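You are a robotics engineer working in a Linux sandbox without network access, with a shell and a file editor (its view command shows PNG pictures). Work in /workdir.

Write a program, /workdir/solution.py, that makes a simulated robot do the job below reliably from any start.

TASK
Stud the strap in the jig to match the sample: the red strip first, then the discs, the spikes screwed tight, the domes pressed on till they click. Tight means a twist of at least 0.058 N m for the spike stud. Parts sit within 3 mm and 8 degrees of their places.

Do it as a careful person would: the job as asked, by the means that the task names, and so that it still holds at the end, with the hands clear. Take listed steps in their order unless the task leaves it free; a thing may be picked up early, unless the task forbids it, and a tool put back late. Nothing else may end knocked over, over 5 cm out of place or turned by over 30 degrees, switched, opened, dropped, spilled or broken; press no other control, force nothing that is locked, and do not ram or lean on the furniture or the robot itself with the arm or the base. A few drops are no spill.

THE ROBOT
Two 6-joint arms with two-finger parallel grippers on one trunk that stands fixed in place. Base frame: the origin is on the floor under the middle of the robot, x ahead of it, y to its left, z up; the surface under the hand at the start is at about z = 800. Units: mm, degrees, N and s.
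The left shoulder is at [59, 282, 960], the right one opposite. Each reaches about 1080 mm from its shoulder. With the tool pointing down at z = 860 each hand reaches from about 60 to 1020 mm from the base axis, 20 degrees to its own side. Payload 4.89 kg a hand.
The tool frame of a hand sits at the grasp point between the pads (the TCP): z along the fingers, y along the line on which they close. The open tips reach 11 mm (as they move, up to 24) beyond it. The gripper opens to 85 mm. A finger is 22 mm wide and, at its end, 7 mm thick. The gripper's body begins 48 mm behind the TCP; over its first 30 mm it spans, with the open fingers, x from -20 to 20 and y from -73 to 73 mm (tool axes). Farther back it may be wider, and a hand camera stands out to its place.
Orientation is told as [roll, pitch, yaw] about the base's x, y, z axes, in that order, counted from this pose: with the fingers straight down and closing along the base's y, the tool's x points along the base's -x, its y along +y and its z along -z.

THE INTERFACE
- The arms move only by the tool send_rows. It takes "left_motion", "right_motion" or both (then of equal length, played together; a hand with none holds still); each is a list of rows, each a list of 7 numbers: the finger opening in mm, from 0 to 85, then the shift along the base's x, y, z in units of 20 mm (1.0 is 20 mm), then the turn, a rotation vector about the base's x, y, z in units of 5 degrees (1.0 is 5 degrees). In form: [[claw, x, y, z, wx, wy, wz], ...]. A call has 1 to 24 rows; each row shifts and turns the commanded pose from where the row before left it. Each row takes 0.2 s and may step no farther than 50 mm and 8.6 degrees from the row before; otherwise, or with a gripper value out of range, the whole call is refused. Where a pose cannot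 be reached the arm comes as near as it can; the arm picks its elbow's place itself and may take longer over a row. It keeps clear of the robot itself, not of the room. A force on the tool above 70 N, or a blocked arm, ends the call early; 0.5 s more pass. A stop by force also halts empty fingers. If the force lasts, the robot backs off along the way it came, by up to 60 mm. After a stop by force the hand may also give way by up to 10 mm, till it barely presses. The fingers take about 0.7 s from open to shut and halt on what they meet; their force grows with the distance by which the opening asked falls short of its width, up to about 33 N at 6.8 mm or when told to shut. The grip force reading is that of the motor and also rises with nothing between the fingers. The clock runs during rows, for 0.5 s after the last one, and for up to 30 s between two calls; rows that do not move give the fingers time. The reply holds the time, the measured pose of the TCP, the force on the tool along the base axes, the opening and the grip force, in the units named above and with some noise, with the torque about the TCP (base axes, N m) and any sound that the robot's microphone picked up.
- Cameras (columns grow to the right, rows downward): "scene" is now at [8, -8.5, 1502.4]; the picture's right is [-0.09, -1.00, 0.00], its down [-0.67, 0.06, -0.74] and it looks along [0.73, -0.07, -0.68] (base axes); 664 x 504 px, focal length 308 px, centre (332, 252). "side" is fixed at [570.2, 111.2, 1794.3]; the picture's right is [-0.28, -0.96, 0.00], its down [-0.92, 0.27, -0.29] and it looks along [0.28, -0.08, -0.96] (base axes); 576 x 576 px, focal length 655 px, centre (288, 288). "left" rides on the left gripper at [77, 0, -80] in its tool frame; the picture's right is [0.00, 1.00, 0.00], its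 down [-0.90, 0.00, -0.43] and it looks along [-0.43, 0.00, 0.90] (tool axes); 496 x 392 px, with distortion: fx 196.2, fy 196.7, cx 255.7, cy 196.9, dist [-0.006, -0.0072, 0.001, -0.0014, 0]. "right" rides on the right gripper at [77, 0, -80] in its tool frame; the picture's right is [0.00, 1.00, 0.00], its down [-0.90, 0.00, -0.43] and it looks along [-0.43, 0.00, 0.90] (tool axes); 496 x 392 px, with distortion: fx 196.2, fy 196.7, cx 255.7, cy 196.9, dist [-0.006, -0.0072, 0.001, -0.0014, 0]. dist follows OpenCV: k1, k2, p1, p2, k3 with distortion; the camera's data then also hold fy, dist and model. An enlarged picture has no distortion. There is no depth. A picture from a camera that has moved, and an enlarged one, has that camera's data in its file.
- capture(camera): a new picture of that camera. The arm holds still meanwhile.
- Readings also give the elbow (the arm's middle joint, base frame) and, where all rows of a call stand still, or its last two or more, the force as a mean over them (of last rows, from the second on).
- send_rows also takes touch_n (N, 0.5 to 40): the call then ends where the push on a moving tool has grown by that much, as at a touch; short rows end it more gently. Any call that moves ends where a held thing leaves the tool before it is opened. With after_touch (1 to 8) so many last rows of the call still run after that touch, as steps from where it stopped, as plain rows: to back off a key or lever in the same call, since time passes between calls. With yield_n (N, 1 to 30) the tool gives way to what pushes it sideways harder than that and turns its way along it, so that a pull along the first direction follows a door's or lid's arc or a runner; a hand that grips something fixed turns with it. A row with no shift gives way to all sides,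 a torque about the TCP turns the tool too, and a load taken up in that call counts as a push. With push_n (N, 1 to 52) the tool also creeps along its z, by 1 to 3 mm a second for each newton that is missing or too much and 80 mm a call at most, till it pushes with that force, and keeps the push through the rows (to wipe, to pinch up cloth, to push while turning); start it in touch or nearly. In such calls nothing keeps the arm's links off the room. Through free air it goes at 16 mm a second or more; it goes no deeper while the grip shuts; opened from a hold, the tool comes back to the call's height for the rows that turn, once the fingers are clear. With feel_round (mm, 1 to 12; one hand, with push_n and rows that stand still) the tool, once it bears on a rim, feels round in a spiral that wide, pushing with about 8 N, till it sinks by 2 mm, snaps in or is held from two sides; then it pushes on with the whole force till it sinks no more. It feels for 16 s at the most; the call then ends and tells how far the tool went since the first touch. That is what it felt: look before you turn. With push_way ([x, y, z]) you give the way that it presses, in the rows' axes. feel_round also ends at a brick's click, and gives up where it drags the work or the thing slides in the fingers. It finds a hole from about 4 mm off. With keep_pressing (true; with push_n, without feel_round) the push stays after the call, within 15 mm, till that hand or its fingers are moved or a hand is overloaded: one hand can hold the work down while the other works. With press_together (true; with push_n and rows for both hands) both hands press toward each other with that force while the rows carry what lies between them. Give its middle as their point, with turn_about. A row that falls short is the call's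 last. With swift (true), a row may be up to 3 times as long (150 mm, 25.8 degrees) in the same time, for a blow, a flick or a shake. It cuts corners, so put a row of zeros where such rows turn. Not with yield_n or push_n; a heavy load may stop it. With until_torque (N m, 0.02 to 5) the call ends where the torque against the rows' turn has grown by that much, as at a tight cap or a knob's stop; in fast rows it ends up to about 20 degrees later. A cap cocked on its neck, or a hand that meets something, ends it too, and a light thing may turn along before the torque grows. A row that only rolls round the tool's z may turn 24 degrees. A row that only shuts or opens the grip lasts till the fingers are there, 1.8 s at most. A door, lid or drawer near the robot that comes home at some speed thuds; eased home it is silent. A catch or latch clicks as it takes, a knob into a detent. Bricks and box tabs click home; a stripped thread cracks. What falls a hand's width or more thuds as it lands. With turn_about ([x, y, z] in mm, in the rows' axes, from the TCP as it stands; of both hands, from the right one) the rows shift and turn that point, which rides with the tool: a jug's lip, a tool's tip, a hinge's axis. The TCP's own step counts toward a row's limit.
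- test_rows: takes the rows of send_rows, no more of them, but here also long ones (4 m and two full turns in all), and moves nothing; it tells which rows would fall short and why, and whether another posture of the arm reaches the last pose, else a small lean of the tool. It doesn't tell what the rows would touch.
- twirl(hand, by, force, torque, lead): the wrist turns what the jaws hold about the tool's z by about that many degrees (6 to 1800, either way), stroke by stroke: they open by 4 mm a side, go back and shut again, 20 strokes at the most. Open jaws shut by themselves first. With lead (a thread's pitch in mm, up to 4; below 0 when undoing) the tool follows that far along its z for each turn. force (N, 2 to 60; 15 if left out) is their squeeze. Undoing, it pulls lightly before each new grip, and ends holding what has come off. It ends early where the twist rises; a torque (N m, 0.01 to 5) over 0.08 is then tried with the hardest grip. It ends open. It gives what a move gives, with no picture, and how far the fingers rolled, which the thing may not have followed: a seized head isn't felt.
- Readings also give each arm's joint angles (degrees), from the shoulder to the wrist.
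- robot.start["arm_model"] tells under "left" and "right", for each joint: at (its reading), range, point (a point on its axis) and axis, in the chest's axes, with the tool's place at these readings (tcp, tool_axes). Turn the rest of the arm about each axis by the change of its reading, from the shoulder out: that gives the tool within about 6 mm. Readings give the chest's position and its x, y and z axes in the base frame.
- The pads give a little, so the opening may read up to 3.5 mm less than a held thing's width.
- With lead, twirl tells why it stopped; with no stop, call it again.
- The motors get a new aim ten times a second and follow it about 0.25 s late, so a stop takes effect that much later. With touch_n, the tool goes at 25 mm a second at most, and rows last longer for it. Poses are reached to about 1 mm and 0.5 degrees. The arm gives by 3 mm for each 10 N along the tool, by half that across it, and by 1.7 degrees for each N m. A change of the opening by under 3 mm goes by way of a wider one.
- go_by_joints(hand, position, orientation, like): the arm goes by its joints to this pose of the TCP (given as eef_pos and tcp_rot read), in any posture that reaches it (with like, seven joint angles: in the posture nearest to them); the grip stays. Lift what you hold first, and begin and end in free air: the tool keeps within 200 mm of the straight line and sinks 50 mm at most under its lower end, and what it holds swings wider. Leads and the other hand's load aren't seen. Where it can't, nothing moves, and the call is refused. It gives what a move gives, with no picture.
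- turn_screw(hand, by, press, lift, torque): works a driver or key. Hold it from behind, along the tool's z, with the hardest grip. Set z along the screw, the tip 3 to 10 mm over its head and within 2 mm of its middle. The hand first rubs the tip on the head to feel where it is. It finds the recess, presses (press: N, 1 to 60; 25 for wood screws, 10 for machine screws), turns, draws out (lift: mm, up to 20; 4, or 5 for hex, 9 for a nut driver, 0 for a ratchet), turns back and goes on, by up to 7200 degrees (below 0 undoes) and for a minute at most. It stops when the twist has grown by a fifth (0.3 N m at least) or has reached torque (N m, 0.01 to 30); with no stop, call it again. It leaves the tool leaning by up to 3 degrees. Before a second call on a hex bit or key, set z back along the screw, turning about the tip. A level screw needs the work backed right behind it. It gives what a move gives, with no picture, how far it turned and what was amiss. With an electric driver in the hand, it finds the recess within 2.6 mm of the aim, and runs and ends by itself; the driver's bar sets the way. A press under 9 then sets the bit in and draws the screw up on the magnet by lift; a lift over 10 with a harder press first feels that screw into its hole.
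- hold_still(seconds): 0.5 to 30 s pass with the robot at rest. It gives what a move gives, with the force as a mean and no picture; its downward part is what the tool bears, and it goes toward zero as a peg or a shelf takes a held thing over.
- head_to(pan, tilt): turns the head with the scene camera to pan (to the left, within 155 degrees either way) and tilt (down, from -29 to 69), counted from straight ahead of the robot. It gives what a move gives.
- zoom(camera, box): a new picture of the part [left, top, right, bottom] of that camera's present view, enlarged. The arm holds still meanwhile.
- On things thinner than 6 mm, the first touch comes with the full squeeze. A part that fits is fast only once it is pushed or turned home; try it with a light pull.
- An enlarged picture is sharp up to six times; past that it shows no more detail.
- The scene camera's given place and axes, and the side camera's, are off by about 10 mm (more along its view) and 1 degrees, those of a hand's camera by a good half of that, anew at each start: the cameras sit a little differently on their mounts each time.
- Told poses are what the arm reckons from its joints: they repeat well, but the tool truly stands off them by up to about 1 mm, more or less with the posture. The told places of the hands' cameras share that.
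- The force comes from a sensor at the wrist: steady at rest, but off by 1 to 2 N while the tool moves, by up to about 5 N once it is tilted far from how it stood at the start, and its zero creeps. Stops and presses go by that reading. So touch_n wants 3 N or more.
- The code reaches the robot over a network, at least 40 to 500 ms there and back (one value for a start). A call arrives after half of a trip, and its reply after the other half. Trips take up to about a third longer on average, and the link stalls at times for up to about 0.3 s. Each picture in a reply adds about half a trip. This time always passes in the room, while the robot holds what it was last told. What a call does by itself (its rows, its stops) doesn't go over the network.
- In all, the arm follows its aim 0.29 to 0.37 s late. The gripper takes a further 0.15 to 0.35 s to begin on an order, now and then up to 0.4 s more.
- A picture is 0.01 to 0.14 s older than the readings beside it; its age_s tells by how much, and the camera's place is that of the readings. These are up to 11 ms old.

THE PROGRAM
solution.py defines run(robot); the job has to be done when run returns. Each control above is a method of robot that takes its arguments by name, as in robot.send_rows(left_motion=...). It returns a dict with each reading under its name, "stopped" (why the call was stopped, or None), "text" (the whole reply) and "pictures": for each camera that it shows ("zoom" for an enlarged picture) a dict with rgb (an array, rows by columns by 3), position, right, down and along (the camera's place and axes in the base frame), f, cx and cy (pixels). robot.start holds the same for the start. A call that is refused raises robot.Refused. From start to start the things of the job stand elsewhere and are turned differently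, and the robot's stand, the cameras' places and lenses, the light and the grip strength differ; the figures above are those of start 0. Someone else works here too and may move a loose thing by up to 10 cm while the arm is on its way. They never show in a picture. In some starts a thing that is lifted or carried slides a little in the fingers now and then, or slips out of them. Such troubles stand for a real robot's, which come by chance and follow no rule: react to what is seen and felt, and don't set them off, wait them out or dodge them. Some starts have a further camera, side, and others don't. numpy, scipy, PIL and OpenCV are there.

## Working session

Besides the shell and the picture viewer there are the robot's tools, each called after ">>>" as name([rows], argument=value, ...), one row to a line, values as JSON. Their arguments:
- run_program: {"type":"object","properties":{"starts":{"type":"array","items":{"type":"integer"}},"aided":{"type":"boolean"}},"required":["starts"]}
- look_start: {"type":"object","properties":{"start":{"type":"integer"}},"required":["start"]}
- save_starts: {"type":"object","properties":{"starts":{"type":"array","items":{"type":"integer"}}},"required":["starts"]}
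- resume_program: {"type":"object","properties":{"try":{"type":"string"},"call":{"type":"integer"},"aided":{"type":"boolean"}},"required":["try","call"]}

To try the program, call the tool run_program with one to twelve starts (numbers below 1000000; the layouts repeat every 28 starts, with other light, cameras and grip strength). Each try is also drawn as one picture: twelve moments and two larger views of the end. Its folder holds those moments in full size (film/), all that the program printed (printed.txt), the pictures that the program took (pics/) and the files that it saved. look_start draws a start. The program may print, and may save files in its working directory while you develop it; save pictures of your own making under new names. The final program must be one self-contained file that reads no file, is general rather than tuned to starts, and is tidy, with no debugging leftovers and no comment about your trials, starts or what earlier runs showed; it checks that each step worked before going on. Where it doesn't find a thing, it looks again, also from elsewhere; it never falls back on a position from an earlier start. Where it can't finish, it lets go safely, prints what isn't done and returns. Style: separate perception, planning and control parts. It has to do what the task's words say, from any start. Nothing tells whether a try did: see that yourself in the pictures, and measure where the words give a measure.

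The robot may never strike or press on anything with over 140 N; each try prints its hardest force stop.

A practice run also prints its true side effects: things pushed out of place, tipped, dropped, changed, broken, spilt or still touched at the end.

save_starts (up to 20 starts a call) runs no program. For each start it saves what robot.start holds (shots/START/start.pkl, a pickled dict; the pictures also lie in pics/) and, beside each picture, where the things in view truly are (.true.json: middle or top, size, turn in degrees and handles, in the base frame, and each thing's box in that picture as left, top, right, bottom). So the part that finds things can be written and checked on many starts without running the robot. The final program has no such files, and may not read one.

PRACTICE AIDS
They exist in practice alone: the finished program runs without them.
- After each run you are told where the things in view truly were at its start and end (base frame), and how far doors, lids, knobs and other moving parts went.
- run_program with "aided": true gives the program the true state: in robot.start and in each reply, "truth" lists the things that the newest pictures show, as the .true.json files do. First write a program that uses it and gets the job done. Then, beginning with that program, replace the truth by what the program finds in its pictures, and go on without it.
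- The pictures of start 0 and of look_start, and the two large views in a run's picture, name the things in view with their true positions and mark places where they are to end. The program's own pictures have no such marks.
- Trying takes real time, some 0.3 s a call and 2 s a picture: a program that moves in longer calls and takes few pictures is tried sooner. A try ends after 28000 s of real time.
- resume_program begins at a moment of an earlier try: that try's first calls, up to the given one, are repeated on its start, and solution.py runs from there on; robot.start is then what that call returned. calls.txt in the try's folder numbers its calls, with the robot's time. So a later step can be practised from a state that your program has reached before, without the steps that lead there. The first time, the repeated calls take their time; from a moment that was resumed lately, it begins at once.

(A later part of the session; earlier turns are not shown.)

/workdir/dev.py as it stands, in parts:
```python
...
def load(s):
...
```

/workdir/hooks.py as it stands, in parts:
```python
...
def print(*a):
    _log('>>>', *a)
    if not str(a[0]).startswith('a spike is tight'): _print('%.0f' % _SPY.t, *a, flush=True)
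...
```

```bash
cd /workdir; for s in 29 30 32 34 35 36 37 50; do echo == $s; grep -E "tighten|tight at|not done|tug" runs/020_start$s/log.txt | head -16 | cut -c1-220; done
```

```text
== 29
[ 852|1379|c533]   tug True g12.4/14 F[ 0.  -0.4 -0.5]
[ 956|1723|c575]   tighten 0.035 [ 0.01 -0.   -0.   -0.    0.06  0.07  0.11  0.11  0.02 -0.    0.02] roll -144 g12.0/27 F[-0.9 -0.3  0. ]
[ 974|1782|c587]   tighten 0.057 [-0.   -0.02 -0.01 -0.02  0.11  0.11  0.02  0.02  0.03] roll -158 g12.4/28 F[-0.3 -0.7  0. ]
[ 992|1836|c599]   tighten 0.035 [-0.   -0.    0.01 -0.    0.11  0.11  0.02  0.02  0.  ] roll -158 g12.4/27 F[ 0.  -0.1 -0.2]
[1010|1896|c611]   tighten 0.050 [-0.    0.01  0.01  0.01  0.11  0.11  0.04  0.04  0.04] roll -158 g12.4/27 F[-0.2  0.1 -0.4]
[1036|1978|c624]   tighten 0.058 [-0.02 -0.   -0.01 -0.01  0.11  0.11  0.03  0.03  0.02] roll -158 g12.0/27 F[ 0.  -0.5  0. ]
[1064|2057|c638]   tighten 0.085 [-0.02 -0.02 -0.02 -0.01  0.13  0.13  0.05  0.04  0.05] roll -158 g12.0/26 F[-0.3 -0.7  0.1]
[1064|2057|c638] >>> a spike is tight at 0.085 N m
[1134|2199|c672]   tug True g12.0/14 F[ 0.4 -0.2 -1.5]
[1231|2470|c712]   tighten 0.043 [0.02 0.01 0.01 0.01 0.11 0.12 0.12 0.04 0.04 0.02] roll -151 g12.0/27 F[ 0.4 -0.4 -1. ]
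[1258|2548|c726]   tighten 0.052 [0.01 0.02 0.03 0.03 0.07 0.1  0.14 0.14 0.05 0.06 0.05] roll -144 g12.4/27 F[ 0.4 -0.1 -0.9]
[1286|2626|c741]   tighten 0.057 [ 0.01  0.01 -0.    0.01  0.09  0.1   0.13  0.13  0.04  0.05  0.04] roll -144 g12.4/27 F[ 0.1 -0.9 -1.3]
[1320|2730|c760]   tighten 0.034 [0.03 0.03 0.03 0.04 0.11 0.1  0.1  0.12 0.1  0.06 0.12 0.12 0.12 0.05 0.05 0.04] roll -109 g12.4/27 F[ 0.7 -0.6 -0.7]
[1346|2803|c774]   tighten 0.053 [0.02 0.02 0.02 0.01 0.1  0.06 0.12 0.12 0.06 0.05 0.05] roll -144 g12.0/26 F[ 0.4 -0.9 -0.8]
[1371|2868|c786]   tighten 0.069 [-0.    0.01  0.02  0.01  0.13  0.13  0.07  0.06  0.06] roll -158 g12.4/27 F[ 0.5 -0.4 -1.2]
[1483|3074|c838]   tug True g12.0/14 F[-0.2 -2.7  0.4]
== 30
[ 467| 889|c363]   tug True g12.4/13 F[-0.8  0.8 -0.7]
[ 553|1179|c407]   tighten 0.012 [0.02 0.03 0.03 0.03 0.07 0.05 0.05 0.06 0.05 0.08 0.02 0.06 0.06 0.03 0.04 0.03] roll -109 g12.4/21 F[-0.5  0.9 -1. ]
[ 578|1266|c426]   tighten 0.000 [0.02 0.03 0.04 0.03 0.1  0.06 0.04 0.05 0.08 0.07 0.08 0.05 0.05 0.03 0.02 0.02] roll -109 g12.4/21 F[-1.   0.  -0.8]
[ 606|1364|c446]   tighten -0.010 [0.03 0.03 0.03 0.03 0.07 0.1  0.05 0.07 0.07 0.08 0.09 0.04 0.04 0.02 0.01 0.01] roll -109 g12.4/20 F[-0.1  0.2 -0.4]
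[ 632|1458|c466]   tighten 0.018 [0.02 0.02 0.02 0.02 0.06 0.1  0.07 0.05 0.07 0.07 0.05 0.05 0.05 0.04 0.03 0.03] roll -109 g12.4/20 F[-0.5  1.2  0.4]
[ 656|1543|c485]   tighten -0.007 [0.02 0.01 0.02 0.02 0.06 0.07 0.04 0.06 0.07 0.07 0.05 0.03 0.03 0.01 0.   0.  ] roll -109 g12.4/21 F[-0.9  0.3 -0.3]
[ 684|1638|c505]   tighten 0.043 [ 0.02  0.    0.   -0.01  0.07  0.08  0.07  0.05  0.05  0.05  0.05  0.06  0.06  0.04  0.04  0.04] roll -110 g12.4/21 F[-0.3  1.2 -0.5]
[ 742|1788|c542]   tug True g12.4/13 F[-1.   0.8 -0.9]
[ 827|2056|c584]   tighten 0.081 [-0.01 -0.01 -0.01 -0.01  0.04  0.06  0.05  0.12  0.12  0.06  0.05  0.05] roll -137 g12.4/20 F[-0.5  0.7 -0.5]
[ 827|2056|c584] >>> a spike is tight at 0.081 N m
[ 940|2302|c654]   tug True g12.0/13 F[-0.7  0.5 -1.1]
[1032|2546|c704]   tighten 0.016 [0.01 0.02 0.03 0.02 0.06 0.07 0.09 0.06 0.06 0.04 0.06 0.06 0.06 0.03 0.02 0.03] roll -109 g12.4/20 F[-0.9  0.2 -0.1]
[1058|2618|c723]   tighten 0.013 [0.02 0.02 0.02 0.02 0.04 0.05 0.06 0.08 0.06 0.04 0.09 0.06 0.06 0.02 0.03 0.02] roll -109 g12.4/21 F[-0.3  0.1 -0.6]
[1085|2693|c742]   tighten 0.043 [0.01 0.   0.01 0.   0.04 0.05 0.08 0.08 0.06 0.06 0.08 0.07 0.07 0.04 0.04 0.04] roll -109 g12.4/21 F[-0.4  1.2  0.2]
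[1111|2768|c761]   tighten 0.025 [0.   0.01 0.01 0.01 0.07 0.05 0.06 0.1  0.07 0.06 0.06 0.05 0.05 0.03 0.02 0.03] roll -109 g12.4/21 F[-0.7  0.4 -0.8]
[1137|2842|c781]   tighten 0.005 [0.02 0.03 0.02 0.03 0.06 0.04 0.05 0.1  0.04 0.04 0.05 0.05 0.05 0.03 0.02 0.02] roll -109 g12.4/20 F[-0.5  0.1 -0.9]
== 32
[ 512| 949|c375]   tug True g12.2/16 F[-0.3  0.4 -0.5]
[ 604|1263|c420]   tighten 0.027 [0.01 0.01 0.02 0.02 0.11 0.08 0.05 0.08 0.09 0.11 0.07 0.06 0.06 0.04 0.04 0.03] roll -109 g11.9/30 F[-2.4 -0.5  0.8]
[ 629|1353|c437]   tighten 0.057 [0.01 0.   0.   0.01 0.09 0.08 0.08 0.06 0.09 0.12 0.12 0.05 0.04 0.04] roll -123 g12.2/30 F[0.1 0.1 0.2]
[ 652|1431|c450]   tighten 0.060 [-0.    0.    0.    0.    0.08  0.13  0.13  0.04  0.04  0.03] roll -151 g12.2/30 F[0.  0.4 0.5]
[ 677|1505|c465]   tighten 0.055 [-0.    0.01 -0.   -0.    0.08  0.1   0.11  0.11  0.05  0.03  0.04] roll -144 g12.2/30 F[0.6 0.5 0.2]
[ 701|1574|c480]   tighten 0.060 [-0.    0.    0.   -0.01  0.07  0.12  0.12  0.04  0.03  0.04] roll -151 g11.9/30 F[0.  0.6 0.3]
[ 724|1650|c493]   tighten 0.060 [ 0.01  0.   -0.01  0.    0.07  0.11  0.11  0.04  0.05  0.04] roll -151 g11.9/30 F[-0.1  0.4  0.5]
[ 792|1824|c529]   tug True g12.2/16 F[-0.2  0.5 -0.7]
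[ 876|2089|c568]   tighten 0.068 [-0.03 -0.02 -0.02 -0.03  0.05  0.09  0.09  0.03  0.03  0.02] roll -152 g12.2/30 F[-0.3  0.3  0.1]
[ 901|2164|c584]   tighten 0.043 [ 0.02 -0.    0.01  0.01  0.05  0.07  0.09  0.08  0.11  0.11  0.04  0.03  0.03] roll -130 g12.2/30 F[-0.1  0.3  0. ]
[ 924|2228|c599]   tighten 0.055 [-0.01  0.01 -0.   -0.    0.06  0.06  0.07  0.11  0.11  0.04  0.04  0.03] roll -137 g11.9/30 F[-0.6  0.6  0. ]
[ 948|2292|c614]   tighten 0.065 [-0.02 -0.02 -0.01 -0.02  0.08  0.06  0.08  0.1   0.1   0.03  0.03  0.03] roll -137 g12.2/30 F[-0.6  0.5 -0.1]
[ 976|2373|c633]   tighten 0.015 [-0.    0.01  0.02  0.02  0.08  0.03  0.07  0.09  0.08  0.09  0.06  0.05  0.05  0.02  0.02  0.02] roll -109 g11.9/30 F[-0.3  0.3 -0.2]
[1003|2451|c652]   tighten 0.014 [0.   0.03 0.02 0.01 0.08 0.06 0.08 0.11 0.09 0.1  0.05 0.06 0.06 0.03 0.02 0.01] roll -109 g12.2/30 F[-0.6  0.4 -0.1]
[1104|2617|c706]   tug True g12.2/16 F[-0.3  0.5 -1. ]
[1191|2830|c745]   tighten 0.060 [-0.   -0.   -0.   -0.    0.1   0.11  0.11  0.05  0.04  0.04] roll -151 g11.9/30 F[-1.1  0.3  0. ]
== 34
[ 599|1063|c428]   tug True g12.3/22 F[ 0.4  0.6 -0.5]
[ 682|1308|c470]   tighten 0.042 [0.01 0.01 0.   0.01 0.1  0.07 0.1  0.11 0.11 0.03 0.03 0.03] roll -137 g12.3/36 F[-0.2  0.2 -0.8]
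[ 696|1350|c482]   tighten 0.062 [0.01 0.   0.   0.   0.14 0.14 0.05 0.04 0.03] roll -158 g12.3/36 F[-0.4 -0.1 -0.7]
[ 715|1395|c497]   tighten 0.048 [-0.    0.01  0.02  0.01  0.12  0.12  0.04  0.03  0.04] roll -158 g12.3/36 F[ 0.7  0.2 -0.8]
[ 729|1435|c509]   tighten 0.065 [-0.   -0.01 -0.01  0.    0.13  0.13  0.03  0.04  0.04] roll -158 g12.3/36 F[ 0.8  1.1 -0.2]
[ 743|1478|c521]   tighten 0.065 [0.   0.   0.   0.   0.13 0.13 0.05 0.04 0.04] roll -158 g12.3/36 F[ 0.7  1.2 -0.9]
[ 759|1522|c533]   tighten 0.055 [ 0.01  0.01 -0.    0.01  0.12  0.12  0.05  0.04  0.04] roll -158 g12.3/36 F[ 0.2 -0.2 -0.2]
[ 814|1645|c569]   tug True g12.3/22 F[-0.5  2.8 -0.2]
[ 899|1886|c610]   tighten 0.065 [-0.01  0.   -0.01  0.    0.13  0.13  0.04  0.04  0.03] roll -158 g12.0/36 F[-0.1 -0.7 -0.5]
[ 915|1934|c624]   tighten 0.067 [ 0.   -0.01 -0.01  0.    0.08  0.09  0.12  0.12  0.05  0.04  0.04] roll -144 g12.3/36 F[-0.1 -0.7 -0.4]
[ 930|1976|c637]   tighten 0.050 [-0.01 -0.    0.   -0.    0.07  0.11  0.11  0.03  0.03  0.02] roll -151 g12.0/36 F[ 0.8 -0.1 -0.6]
[ 945|2017|c650]   tighten 0.060 [-0.01 -0.   -0.   -0.    0.09  0.12  0.12  0.04  0.03  0.04] roll -151 g12.0/36 F[-0.3  1.2 -1. ]
[ 959|2056|c663]   tighten 0.052 [-0.01  0.    0.    0.    0.07  0.1   0.1   0.03  0.03  0.04] roll -151 g12.0/36 F[-0.1 -0.5 -0.3]
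[ 975|2101|c677]   tighten 0.060 [ 0.    0.   -0.01 -0.01  0.08  0.08  0.12  0.12  0.03  0.04  0.03] roll -144 g12.0/36 F[ 0.3 -0.1 -0.8]
[1110|2329|c764]   tug True g12.3/23 F[-1.1 -0.4 -1.5]
[1200|2554|c812]   tighten 0.055 [0.02 0.01 0.01 0.01 0.06 0.07 0.09 0.09 0.08 0.1  0.11 0.13 0.13 0.06 0.04 0.04] roll -109 g12.3/36 F[ 0.3 -0.4 -0.8]
== 35
[ 535|1066|c410]   tug True g12.4/12 F[ 0.1  2.3 -0.7]
[ 625|1354|c456]   tighten 0.013 [0.01 0.01 0.01 0.01 0.04 0.05 0.05 0.05 0.08 0.09 0.03 0.05 0.05 0.02 0.01 0.01] roll -109 g12.4/22 F[ 0.5 -1.2 -0.1]
[ 652|1445|c476]   tighten 0.010 [ 0.    0.    0.   -0.01  0.07  0.05  0.07  0.06  0.06  0.07  0.09  0.03  0.03  0.    0.    0.  ] roll -109 g12.4/22 F[-0.4 -0.1  0.1]
[ 676|1528|c495]   tighten 0.010 [0.02 0.01 0.01 0.01 0.07 0.06 0.05 0.04 0.06 0.09 0.05 0.05 0.05 0.02 0.01 0.01] roll -109 g12.4/22 F[ 0.   0.  -0.1]
[ 701|1605|c514]   tighten 0.017 [0.   0.   0.   0.01 0.08 0.09 0.05 0.04 0.08 0.07 0.06 0.04 0.04 0.02 0.01 0.01] roll -109 g12.4/22 F[ 0.5 -0.9  0. ]
[ 729|1692|c535]   tighten 0.014 [0.   0.01 0.01 0.01 0.06 0.1  0.08 0.04 0.04 0.07 0.08 0.04 0.04 0.02 0.01 0.02] roll -109 g12.4/22 F[0.4 0.  0.3]
[ 756|1782|c555]   tighten 0.033 [-0.   -0.    0.01 -0.    0.07  0.08  0.06  0.07  0.05  0.08  0.06  0.06  0.06  0.03  0.03  0.02] roll -109 g12.4/22 F[ 0.2 -0.6 -0.3]
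[ 808|1919|c590]   tug True g12.4/11 F[-0.2 -0.2 -1.2]
[ 897|2182|c634]   tighten 0.047 [-0.01 -0.01 -0.    0.    0.03  0.08  0.04  0.04  0.1   0.1   0.03  0.02  0.02] roll -130 g12.0/22 F[-0.2 -0.9  0. ]
[ 922|2259|c653]   tighten 0.010 [ 0.    0.01  0.    0.01  0.04  0.07  0.05  0.03  0.05  0.07  0.07  0.04  0.04  0.01  0.01 -0.  ] roll -109 g12.4/22 F[-0.1 -1.  -0.5]
[ 949|2329|c673]   tighten -0.003 [0.01 0.02 0.01 0.01 0.04 0.07 0.06 0.01 0.05 0.08 0.06 0.03 0.03 0.01 0.   0.  ] roll -109 g12.4/22 F[-0.2 -0.6 -0.4]
[ 975|2398|c692]   tighten 0.035 [-0.01 -0.    0.    0.    0.06  0.05  0.05  0.06  0.02  0.06  0.08  0.06  0.06  0.03  0.02  0.02] roll -109 g12.4/22 F[-0.6 -0.2  0. ]
[1002|2469|c712]   tighten 0.010 [-0.    0.01 -0.    0.01  0.05  0.06  0.08  0.06  0.05  0.07  0.07  0.04  0.04  0.01  0.01 -0.  ] roll -109 g12.4/22 F[-0.5 -1.1 -0.6]
[1029|2542|c732]   tighten 0.035 [0.01 0.01 0.01 0.01 0.05 0.07 0.08 0.08 0.04 0.06 0.1  0.08 0.08 0.04 0.03 0.03] roll -109 g12.4/21 F[-0.2  0.3 -0.5]
[1118|2710|c787]   tug True g12.4/11 F[ 0.7 -0.6 -0.3]
[1212|2942|c834]   tighten 0.014 [0.02 0.01 0.01 0.01 0.07 0.07 0.04 0.05 0.05 0.07 0.07 0.05 0.05 0.02 0.02 0.02] roll -109 g12.4/22 F[ 0.3 -0.5 -0.5]
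== 36
[ 467| 923|c378]   tug True g12.4/21 F[-1.4  0.4 -0.6]
[ 545|1184|c416]   tighten 0.048 [ 0.01 -0.   -0.   -0.    0.11  0.11  0.03  0.03  0.03] roll -158 g11.9/33 F[-0.7  0.5  0.1]
[ 561|1229|c429]   tighten 0.057 [0.01 0.01 0.01 0.01 0.09 0.13 0.13 0.05 0.05 0.04] roll -151 g12.4/33 F[-0.6  0.   0.4]
[ 582|1291|c442]   tighten 0.062 [ 0.01  0.01 -0.    0.01  0.07  0.12  0.12  0.06  0.05  0.05] roll -151 g11.9/33 F[-0.6  0.5  0.4]
[ 602|1356|c455]   tighten 0.057 [ 0.02 -0.   -0.    0.01  0.07  0.11  0.11  0.05  0.05  0.05] roll -151 g11.9/33 F[-0.4  0.   0.4]
[ 625|1434|c469]   tighten 0.070 [0.01 0.02 0.01 0.01 0.06 0.08 0.15 0.15 0.07 0.05 0.06] roll -144 g12.4/32 F[-0.5  0.2  0. ]
[ 625|1434|c469] >>> a spike is tight at 0.070 N m
[ 675|1558|c504]   tug True g12.4/21 F[ 0.1  0.9 -1.7]
[ 763|1848|c553]   tighten 0.035 [0.01 0.01 0.01 0.01 0.05 0.08 0.09 0.11 0.09 0.07 0.07 0.09 0.09 0.02 0.04 0.03] roll -109 g11.9/32 F[0.  0.2 0.3]
[ 788|1934|c573]   tighten 0.045 [0.01 0.01 0.01 0.01 0.08 0.07 0.08 0.1  0.11 0.08 0.07 0.09 0.09 0.05 0.05 0.03] roll -109 g11.9/33 F[-0.6  0.2  0.1]
[ 813|2022|c592]   tighten 0.032 [0.01 0.01 0.   0.01 0.09 0.07 0.07 0.08 0.09 0.09 0.06 0.07 0.07 0.03 0.03 0.03] roll -109 g12.4/33 F[-1.3  1.2  0.5]
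[ 833|2089|c611]   tighten 0.043 [ 0.01  0.01 -0.   -0.    0.1   0.06  0.07  0.07  0.08  0.1   0.08  0.07  0.07  0.05  0.03  0.04] roll -109 g12.4/33 F[0.1 1.1 0.6]
[ 849|2143|c627]   tighten 0.065 [ 0.01 -0.    0.01  0.01  0.1   0.08  0.05  0.07  0.13  0.13  0.06  0.05  0.05] roll -130 g12.4/33 F[-0.3  0.3  0.4]
[ 873|2218|c644]   tighten 0.048 [0.02 0.01 0.01 0.01 0.11 0.1  0.06 0.07 0.11 0.12 0.12 0.04 0.04 0.04] roll -123 g12.4/33 F[ 0.1  1.3 -0.5]
[ 926|2340|c681]   tug True g11.9/20 F[ 0.8  0.5 -0.8]
[1009|2564|c722]   tighten 0.038 [0.01 0.01 0.01 0.01 0.08 0.1  0.11 0.11 0.04 0.02 0.02] roll -144 g11.9/32 F[0.1 1.1 0.5]
== 37
[ 479| 921|c366]   tug True g12.4/16 F[ 0.  -0.5 -0.9]
[ 564|1207|c406]   tighten 0.060 [0.   0.02 0.02 0.01 0.08 0.08 0.1  0.14 0.14 0.05 0.05 0.05] roll -137 g12.0/27 F[-0.3 -0.8  0.1]
[ 584|1266|c418]   tighten 0.072 [0.01 0.01 0.01 0.02 0.12 0.12 0.07 0.08 0.07] roll -158 g12.4/27 F[-0.1 -0.3  0. ]
[ 614|1364|c438]   tighten 0.044 [0.02 0.03 0.02 0.02 0.12 0.1  0.06 0.11 0.12 0.09 0.09 0.11 0.11 0.06 0.05 0.05] roll -109 g12.0/27 F[-0.5 -0.9 -0.3]
[ 638|1449|c458]   tighten 0.032 [0.02 0.02 0.03 0.03 0.11 0.1  0.09 0.07 0.12 0.12 0.07 0.08 0.08 0.05 0.05 0.05] roll -109 g12.0/27 F[-0.4 -0.6  0.1]
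[ 661|1528|c475]   tighten 0.052 [0.03 0.03 0.02 0.02 0.11 0.11 0.08 0.1  0.12 0.13 0.13 0.07 0.06 0.05] roll -123 g12.4/26 F[-0.8 -0.6  0. ]
[ 692|1625|c496]   tighten 0.022 [0.02 0.02 0.03 0.02 0.12 0.11 0.08 0.07 0.09 0.1  0.08 0.07 0.07 0.05 0.03 0.03] roll -109 g12.4/26 F[-0.1 -1.2 -0.5]
[ 744|1760|c532]   tug True g12.4/17 F[-0.2 -0.7 -1.3]
[ 827|2011|c570]   tighten 0.055 [0.01 0.02 0.01 0.01 0.13 0.13 0.05 0.05 0.04] roll -158 g12.4/27 F[-0.5 -0.4 -0.4]
[ 856|2100|c589]   tighten 0.060 [0.02 0.02 0.02 0.02 0.09 0.11 0.12 0.08 0.08 0.1  0.14 0.14 0.06 0.06 0.06] roll -116 g12.4/26 F[ 0.2 -0.7 -0.1]
[ 879|2168|c603]   tighten 0.060 [0.01 0.02 0.01 0.01 0.09 0.11 0.12 0.12 0.06 0.06 0.05] roll -144 g12.4/27 F[ 0.  -0.7 -0.3]
[ 903|2226|c617]   tighten 0.065 [0.01 0.01 0.   0.01 0.08 0.12 0.12 0.07 0.06 0.04] roll -151 g12.4/27 F[-0.1 -0.3 -0.4]
[ 929|2300|c635]   tighten 0.064 [0.   0.01 0.02 0.02 0.1  0.1  0.11 0.11 0.09 0.08 0.14 0.14 0.06 0.05 0.06] roll -116 g12.0/26 F[-0.1 -1.   0.1]
[ 929|2300|c635] >>> a spike is tight at 0.064 N m
[1013|2457|c687]   tug True g12.0/17 F[ 0.  -1.3 -0.5]
[1103|2721|c732]   tighten 0.049 [0.03 0.04 0.03 0.04 0.08 0.12 0.08 0.1  0.07 0.12 0.12 0.13 0.13 0.08 0.05 0.07] roll -109 g12.4/27 F[ 0.5 -1.4  0. ]
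== 50
[ 554|1012|c397]   tug True g12.5/12 F[-0.3 -0.8 -0.4]
[ 650|1337|c441]   tighten 0.019 [0.02 0.02 0.02 0.02 0.12 0.09 0.08 0.1  0.09 0.11 0.1  0.06 0.06 0.04 0.03 0.03] roll -109 g12.5/23 F[-0.6 -1.   0.4]
[ 676|1430|c458]   tighten 0.055 [0.01 0.01 0.02 0.02 0.1  0.11 0.09 0.06 0.08 0.12 0.12 0.05 0.05 0.06] roll -123 g12.5/23 F[-0.3 -0.8  0.4]
[ 706|1531|c477]   tighten 0.028 [0.02 0.02 0.03 0.02 0.1  0.1  0.11 0.08 0.07 0.11 0.11 0.07 0.07 0.05 0.05 0.03] roll -109 g12.5/23 F[ 0.1 -1.1  0. ]
[ 727|1597|c490]   tighten 0.063 [0.01 0.01 0.01 0.01 0.09 0.11 0.11 0.06 0.06 0.06] roll -151 g12.5/24 F[ 0.2 -0.8  0.2]
[ 749|1668|c503]   tighten 0.057 [0.03 0.02 0.01 0.01 0.08 0.12 0.12 0.06 0.06 0.06] roll -151 g12.5/23 F[ 0.6 -1.2  0.3]
[ 778|1776|c522]   tighten 0.032 [0.03 0.03 0.03 0.02 0.07 0.12 0.1  0.12 0.07 0.1  0.12 0.1  0.1  0.06 0.04 0.04] roll -109 g12.5/23 F[ 0.5 -1.8  0.3]
[ 841|1954|c560]   tug True g12.0/12 F[ 0.3 -1.1 -0.9]
[ 931|2235|c598]   tighten 0.042 [0.02 0.01 0.01 0.01 0.11 0.12 0.12 0.04 0.03 0.03] roll -151 g12.0/23 F[ 0.2 -0.8  0.3]
[ 960|2312|c617]   tighten 0.045 [0.02 0.02 0.02 0.02 0.08 0.11 0.1  0.09 0.07 0.09 0.12 0.12 0.05 0.05 0.04] roll -116 g12.5/22 F[-0.1 -0.6  0. ]
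[ 993|2396|c639]   tighten 0.044 [0.03 0.03 0.03 0.03 0.07 0.09 0.13 0.12 0.1  0.08 0.13 0.11 0.11 0.07 0.06 0.06] roll -109 g12.5/22 F[ 0.6 -0.8  0.1]
[1016|2451|c653]   tighten 0.053 [0.02 0.03 0.03 0.03 0.09 0.08 0.13 0.13 0.07 0.06 0.06] roll -144 g12.0/22 F[ 0.6 -1.3  0.4]
[1045|2533|c672]   tighten 0.052 [0.03 0.02 0.02 0.02 0.1  0.08 0.11 0.12 0.1  0.08 0.1  0.12 0.12 0.07 0.05 0.06] roll -109 g12.5/23 F[ 0.2 -1.   0.1]
[1070|2601|c688]   tighten 0.057 [0.03 0.03 0.03 0.03 0.11 0.08 0.1  0.14 0.14 0.07 0.07 0.07] roll -137 g12.5/22 F[ 0.7 -0.9  0.1]
[1128|2727|c724]   tug True g12.5/12 F[ 0.2 -1.  -0.7]
[1228|2995|c770]   tighten 0.050 [0.04 0.04 0.03 0.03 0.1  0.11 0.1  0.12 0.1  0.06 0.11 0.14 0.14 0.07 0.07 0.06] roll -109 g12.5/23 F[ 0.  -1.2  1.1]
```

```bash
cd /workdir; cat runs/020_start45/log.txt | cut -c1-200; ls runs/020_start45 runs/020_start45/pics
```

```text
[   0|   0|c0] inject 0.25
[  39|  66|c23]   touch [564.62 125.14 812.7 ] felt 812.77
[  39|  66|c23] cal left [ -4.12   0.93 -12.42] [ 0.26 -0.05 -0.54] board [564.58  74.14 808.77] herr 0.00
[  44|  82|c31]    read_sample 0.32 [-0.25 -4.97  0.31]
[  44|  82|c31] >>> setback: the sample could not be made out
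[  50|  95|c39]    read_sample 0.32 [ 0.09 -0.52 -0.48]
[  50|  95|c39] >>> setback: the sample could not be made out
[  55| 108|c47]    read_sample 0.30 [-0.26  0.58  0.57]
[  55| 109|c47] >>> setback: the sample could not be made out
[  55| 109|c47] >>> gave up: the sample could not be made out
[  55| 109|c47] >>> not done: the whole job
[  61| 114|c48] >>> end 26 pictures inject 0
runs/020_start45:
calls.txt
film
film.png
log.txt
pics
printed.txt
rec.pkl
solution.py

runs/020_start45/pics:
000_left.json
000_left.png
000_right.json
000_right.png
000_scene.json
000_scene.png
000_side.json
000_side.png
005_scene.json
005_scene.png
008_zoom.json
008_zoom.png
010_zoom.json
010_zoom.png
013_zoom.json
013_zoom.png
015_zoom.json
015_zoom.png
017_zoom.json
017_zoom.png
020_zoom.json
020_zoom.png
022_zoom.json
022_zoom.png
031_zoom.json
031_zoom.png
032_zoom.json
032_zoom.png
033_zoom.json
033_zoom.png
036_zoom.json
036_zoom.png
037_zoom.json
037_zoom.png
038_zoom.json
038_zoom.png
040_zoom.json
040_zoom.png
041_zoom.json
041_zoom.png
042_zoom.json
042_zoom.png
045_zoom.json
045_zoom.png
046_zoom.json
046_zoom.png
047_zoom.json
047_zoom.png
049_zoom.json
049_zoom.png
050_zoom.json
050_zoom.png
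051_zoom.json
051_zoom.png
054_zoom.json
054_zoom.png
055_zoom.json
055_zoom.png
056_zoom.json
056_zoom.png
```

```bash
cd /workdir; cat t14.py; python3 - <<'E'
import pickle
R=pickle.load(open('runs/020_start35/rec.pkl','rb'))
print(len(R))
for r in R[-1:]:
    for t in r['truth']: print(t)
E
sed -n 405,480p runs/020_start35/calls.txt | cut -c1-200
```

```text
from dev import *
import json,os
def run_pics(run):
    fs=sorted([f for f in os.listdir(f'runs/{run}/pics') if f.endswith('.png') and not f.startswith('000_')],key=lambda f:int(f.split('_')[0]))
    return fs
_cache={}
def recs(run):
    if run not in _cache: _cache[run]=(pickle.load(open(f'runs/{run}/rec.pkl','rb')),run_pics(run))
    return _cache[run][0]
def pics_of(run,rec):
    fs=_cache[run][1];out=[]
    for k,o,a,f,c in rec['pics']:
        fn=f'runs/{run}/pics/'+fs[k-1]
        d=json.load(open(fn[:-4]+'.json'));d['rgb']=cv2.imread(fn)[...,::-1].copy()
        p=Picture(d);p.camera=Pose(o,a);out.append(p)
    return out
if __name__=='__main__':
    ims=[]
    for s in (1,4,17,23,9,22):
        run=f'019_start{s}';R=[r for r in recs(run) if r['caller']=='overview']
        r=R[2];p=pics_of(run,r)[0];b=Pose(*r['board'])
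        ims.append(p.rgb)
        print(s,len(R),p.rgb.shape)
    sheet(ims,3)
87
{'name': 'red leather strip', 'centre': [832.0, -42.0, 814.0], 'size': [240.0, 30.0, 3.0], 'yaw': 90.0, 'tilt': 0, 'foot_top_z': [813.0, 816.0]}
{'name': 'brass concho disc', 'centre': [833.0, 60.0, 818.0], 'size': [24.0, 24.0, 4.0], 'yaw': -76.0, 'tilt': 0, 'foot_top_z': [816.0, 820.0]}
{'name': 'teal concho disc', 'centre': [831.0, -76.0, 818.0], 'size': [24.0, 24.0, 4.0], 'yaw': -76.0, 'tilt': 0, 'foot_top_z': [816.0, 820.0]}
{'name': 'teal concho disc', 'centre': [832.0, -8.0, 818.0], 'size': [24.0, 24.0, 4.0], 'yaw': -75.0, 'tilt': 0, 'foot_top_z': [816.0, 820.0]}
{'name': 'brass concho disc', 'centre': [832.0, -144.0, 818.0], 'size': [24.0, 24.0, 4.0], 'yaw': -76.0, 'tilt': 0, 'foot_top_z': [816.0, 820.0]}
{'name': 'spike stud', 'centre': [832.0, -144.0, 833.0], 'size': [12.0, 12.0, 26.0], 'yaw': 75.0, 'tilt': 0, 'foot_top_z': [820.0, 846.0]}
{'name': 'spike stud', 'centre': [832.0, -76.0, 833.0], 'size': [12.0, 12.0, 26.0], 'yaw': -8.0, 'tilt': 0, 'foot_top_z': [820.0, 846.0]}
{'name': 'spike stud', 'centre': [832.0, -8.0, 833.0], 'size': [12.0, 12.0, 26.0], 'yaw': -93.0, 'tilt': 0, 'foot_top_z': [820.0, 846.0]}
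{'name': 'spike stud', 'centre': [832.0, 60.0, 833.0], 'size': [12.0, 12.0, 26.0], 'yaw': -115.0, 'tilt': 0, 'foot_top_z': [820.0, 846.0]}
{'name': 'dome stud', 'centre': [832.0, -42.0, 823.0], 'size': [14.0, 14.0, 14.0], 'yaw': -16.0, 'tilt': 0, 'foot_top_z': [816.0, 830.0]}
{'name': 'dome stud', 'centre': [832.0, 26.0, 823.0], 'size': [14.0, 14.0, 14.0], 'yaw': 9.0, 'tilt': 0, 'foot_top_z': [816.0, 830.0]}
{'name': 'dome stud', 'centre': [832.0, -110.0, 823.0], 'size': [14.0, 14.0, 14.0], 'yaw': -25.0, 'tilt': 0, 'foot_top_z': [816.0, 830.0]}
{'name': 'waist strap', 'centre': [832.0, -42.0, 817.0], 'size': [280.0, 42.0, 16.0], 'yaw': 90.0, 'tilt': 0, 'foot_top_z': [809.0, 825.0]}
{'name': 'studding board', 'centre': [833.0, -41.0, 810.0], 'size': [610.0, 236.0, 20.0], 'yaw': 90.0, 'tilt': 0, 'foot_top_z': [800.0, 820.0]}
{'name': 'sample card', 'centre': [753.0, -41.0, 828.0], 'size': [300.0, 66.0, 38.0], 'yaw': 90.0, 'tilt': 0, 'foot_top_z': [809.0, 847.0]}
{'name': 'capped marker', 'centre': [420.0, -480.0, 810.0], 'size': [135.0, 20.0, 18.0], 'yaw': -28.0, 'tilt': 0, 'foot_top_z': [801.0, 819.0]}
405 527.0 s send_rows
406 528.5 s send_rows
407 532.2 s send_rows
408 533.1 s send_rows
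409 534.3 s send_rows
410 535.2 s send_rows
411 536.6 s send_rows
412 540.3 s send_rows
413 541.4 s send_rows
414 542.7 s send_rows
415 546.4 s send_rows
416 548.1 s send_rows
417 551.8 s send_rows
418 553.1 s send_rows
419 556.8 s send_rows
420 558.1 s send_rows
421 561.9 s send_rows
422 563.0 s send_rows
423 564.1 s send_rows
424 565.4 s send_rows
425 569.1 s send_rows
426 570.8 s send_rows
427 574.5 s send_rows
428 575.6 s send_rows
429 577.5 s send_rows
430 581.2 s send_rows
431 582.8 s send_rows
432 586.5 s send_rows
433 588.3 s send_rows
434 592.5 s send_rows
435 593.8 s send_rows
436 597.5 s send_rows
437 599.5 s send_rows
438 604.5 s send_rows
439 605.8 s send_rows
440 609.5 s send_rows
441 610.6 s send_rows
442 611.5 s send_rows
443 612.4 s send_rows
444 613.3 s send_rows
445 614.6 s send_rows
446 615.5 s send_rows
447 616.5 s send_rows
448 617.4 s send_rows
449 618.3 s send_rows
450 619.3 s send_rows
451 620.2 s send_rows
452 621.1 s send_rows
453 622.0 s send_rows
454 622.9 s send_rows
455 623.8 s send_rows
456 624.7 s send_rows
457 626.2 s send_rows
458 630.9 s send_rows
459 632.2 s send_rows
460 635.9 s send_rows
461 637.1 s send_rows
462 638.0 s send_rows
463 638.9 s send_rows
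464 639.9 s send_rows
465 641.4 s send_rows
466 642.3 s send_rows
467 643.2 s send_rows
468 644.3 s send_rows
469 645.2 s send_rows
470 646.1 s send_rows
471 647.0 s send_rows
472 647.9 s send_rows
473 648.9 s send_rows
474 649.8 s send_rows
475 650.7 s send_rows
476 651.6 s send_rows
477 653.1 s send_rows
478 656.6 s send_rows
479 658.1 s send_rows
480 661.8 s send_rows
```

```bash
cd /workdir; grep -l -E "twirl|until_torque" e*.py x_*.py t*.py lib*.py; ls runs | tr '\n' ' '; grep -l twirl runs/*/solution.py | head -20
```

```text
e1.py
003_start3 004_start3 005_start3 006_start0 006_start3 007_start0 008_start0 009_start0 010_start11 010_start17 010_start19 010_start21 010_start22 010_start3 010_start4 010_start6 011_start3 012_start3 013_start3 014_start3 015_start3 016_start14 016_start3 017_start3 017_start8 018_start1 018_start11 018_start13 018_start15 018_start17 018_start19 018_start22 018_start26 018_start3 018_start5 018_start7 018_start9 019_start1 019_start11 019_start17 019_start2 019_start22 019_start23 019_start25 019_start3 019_start4 019_start5 019_start6 019_start9 020_start29 020_start30 020_start32 020_start34 020_start35 020_start36 020_start37 020_start39 020_start45 020_start50 020_start51 020_start53 runs/013_start3/solution.py
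runs/014_start3/solution.py
```

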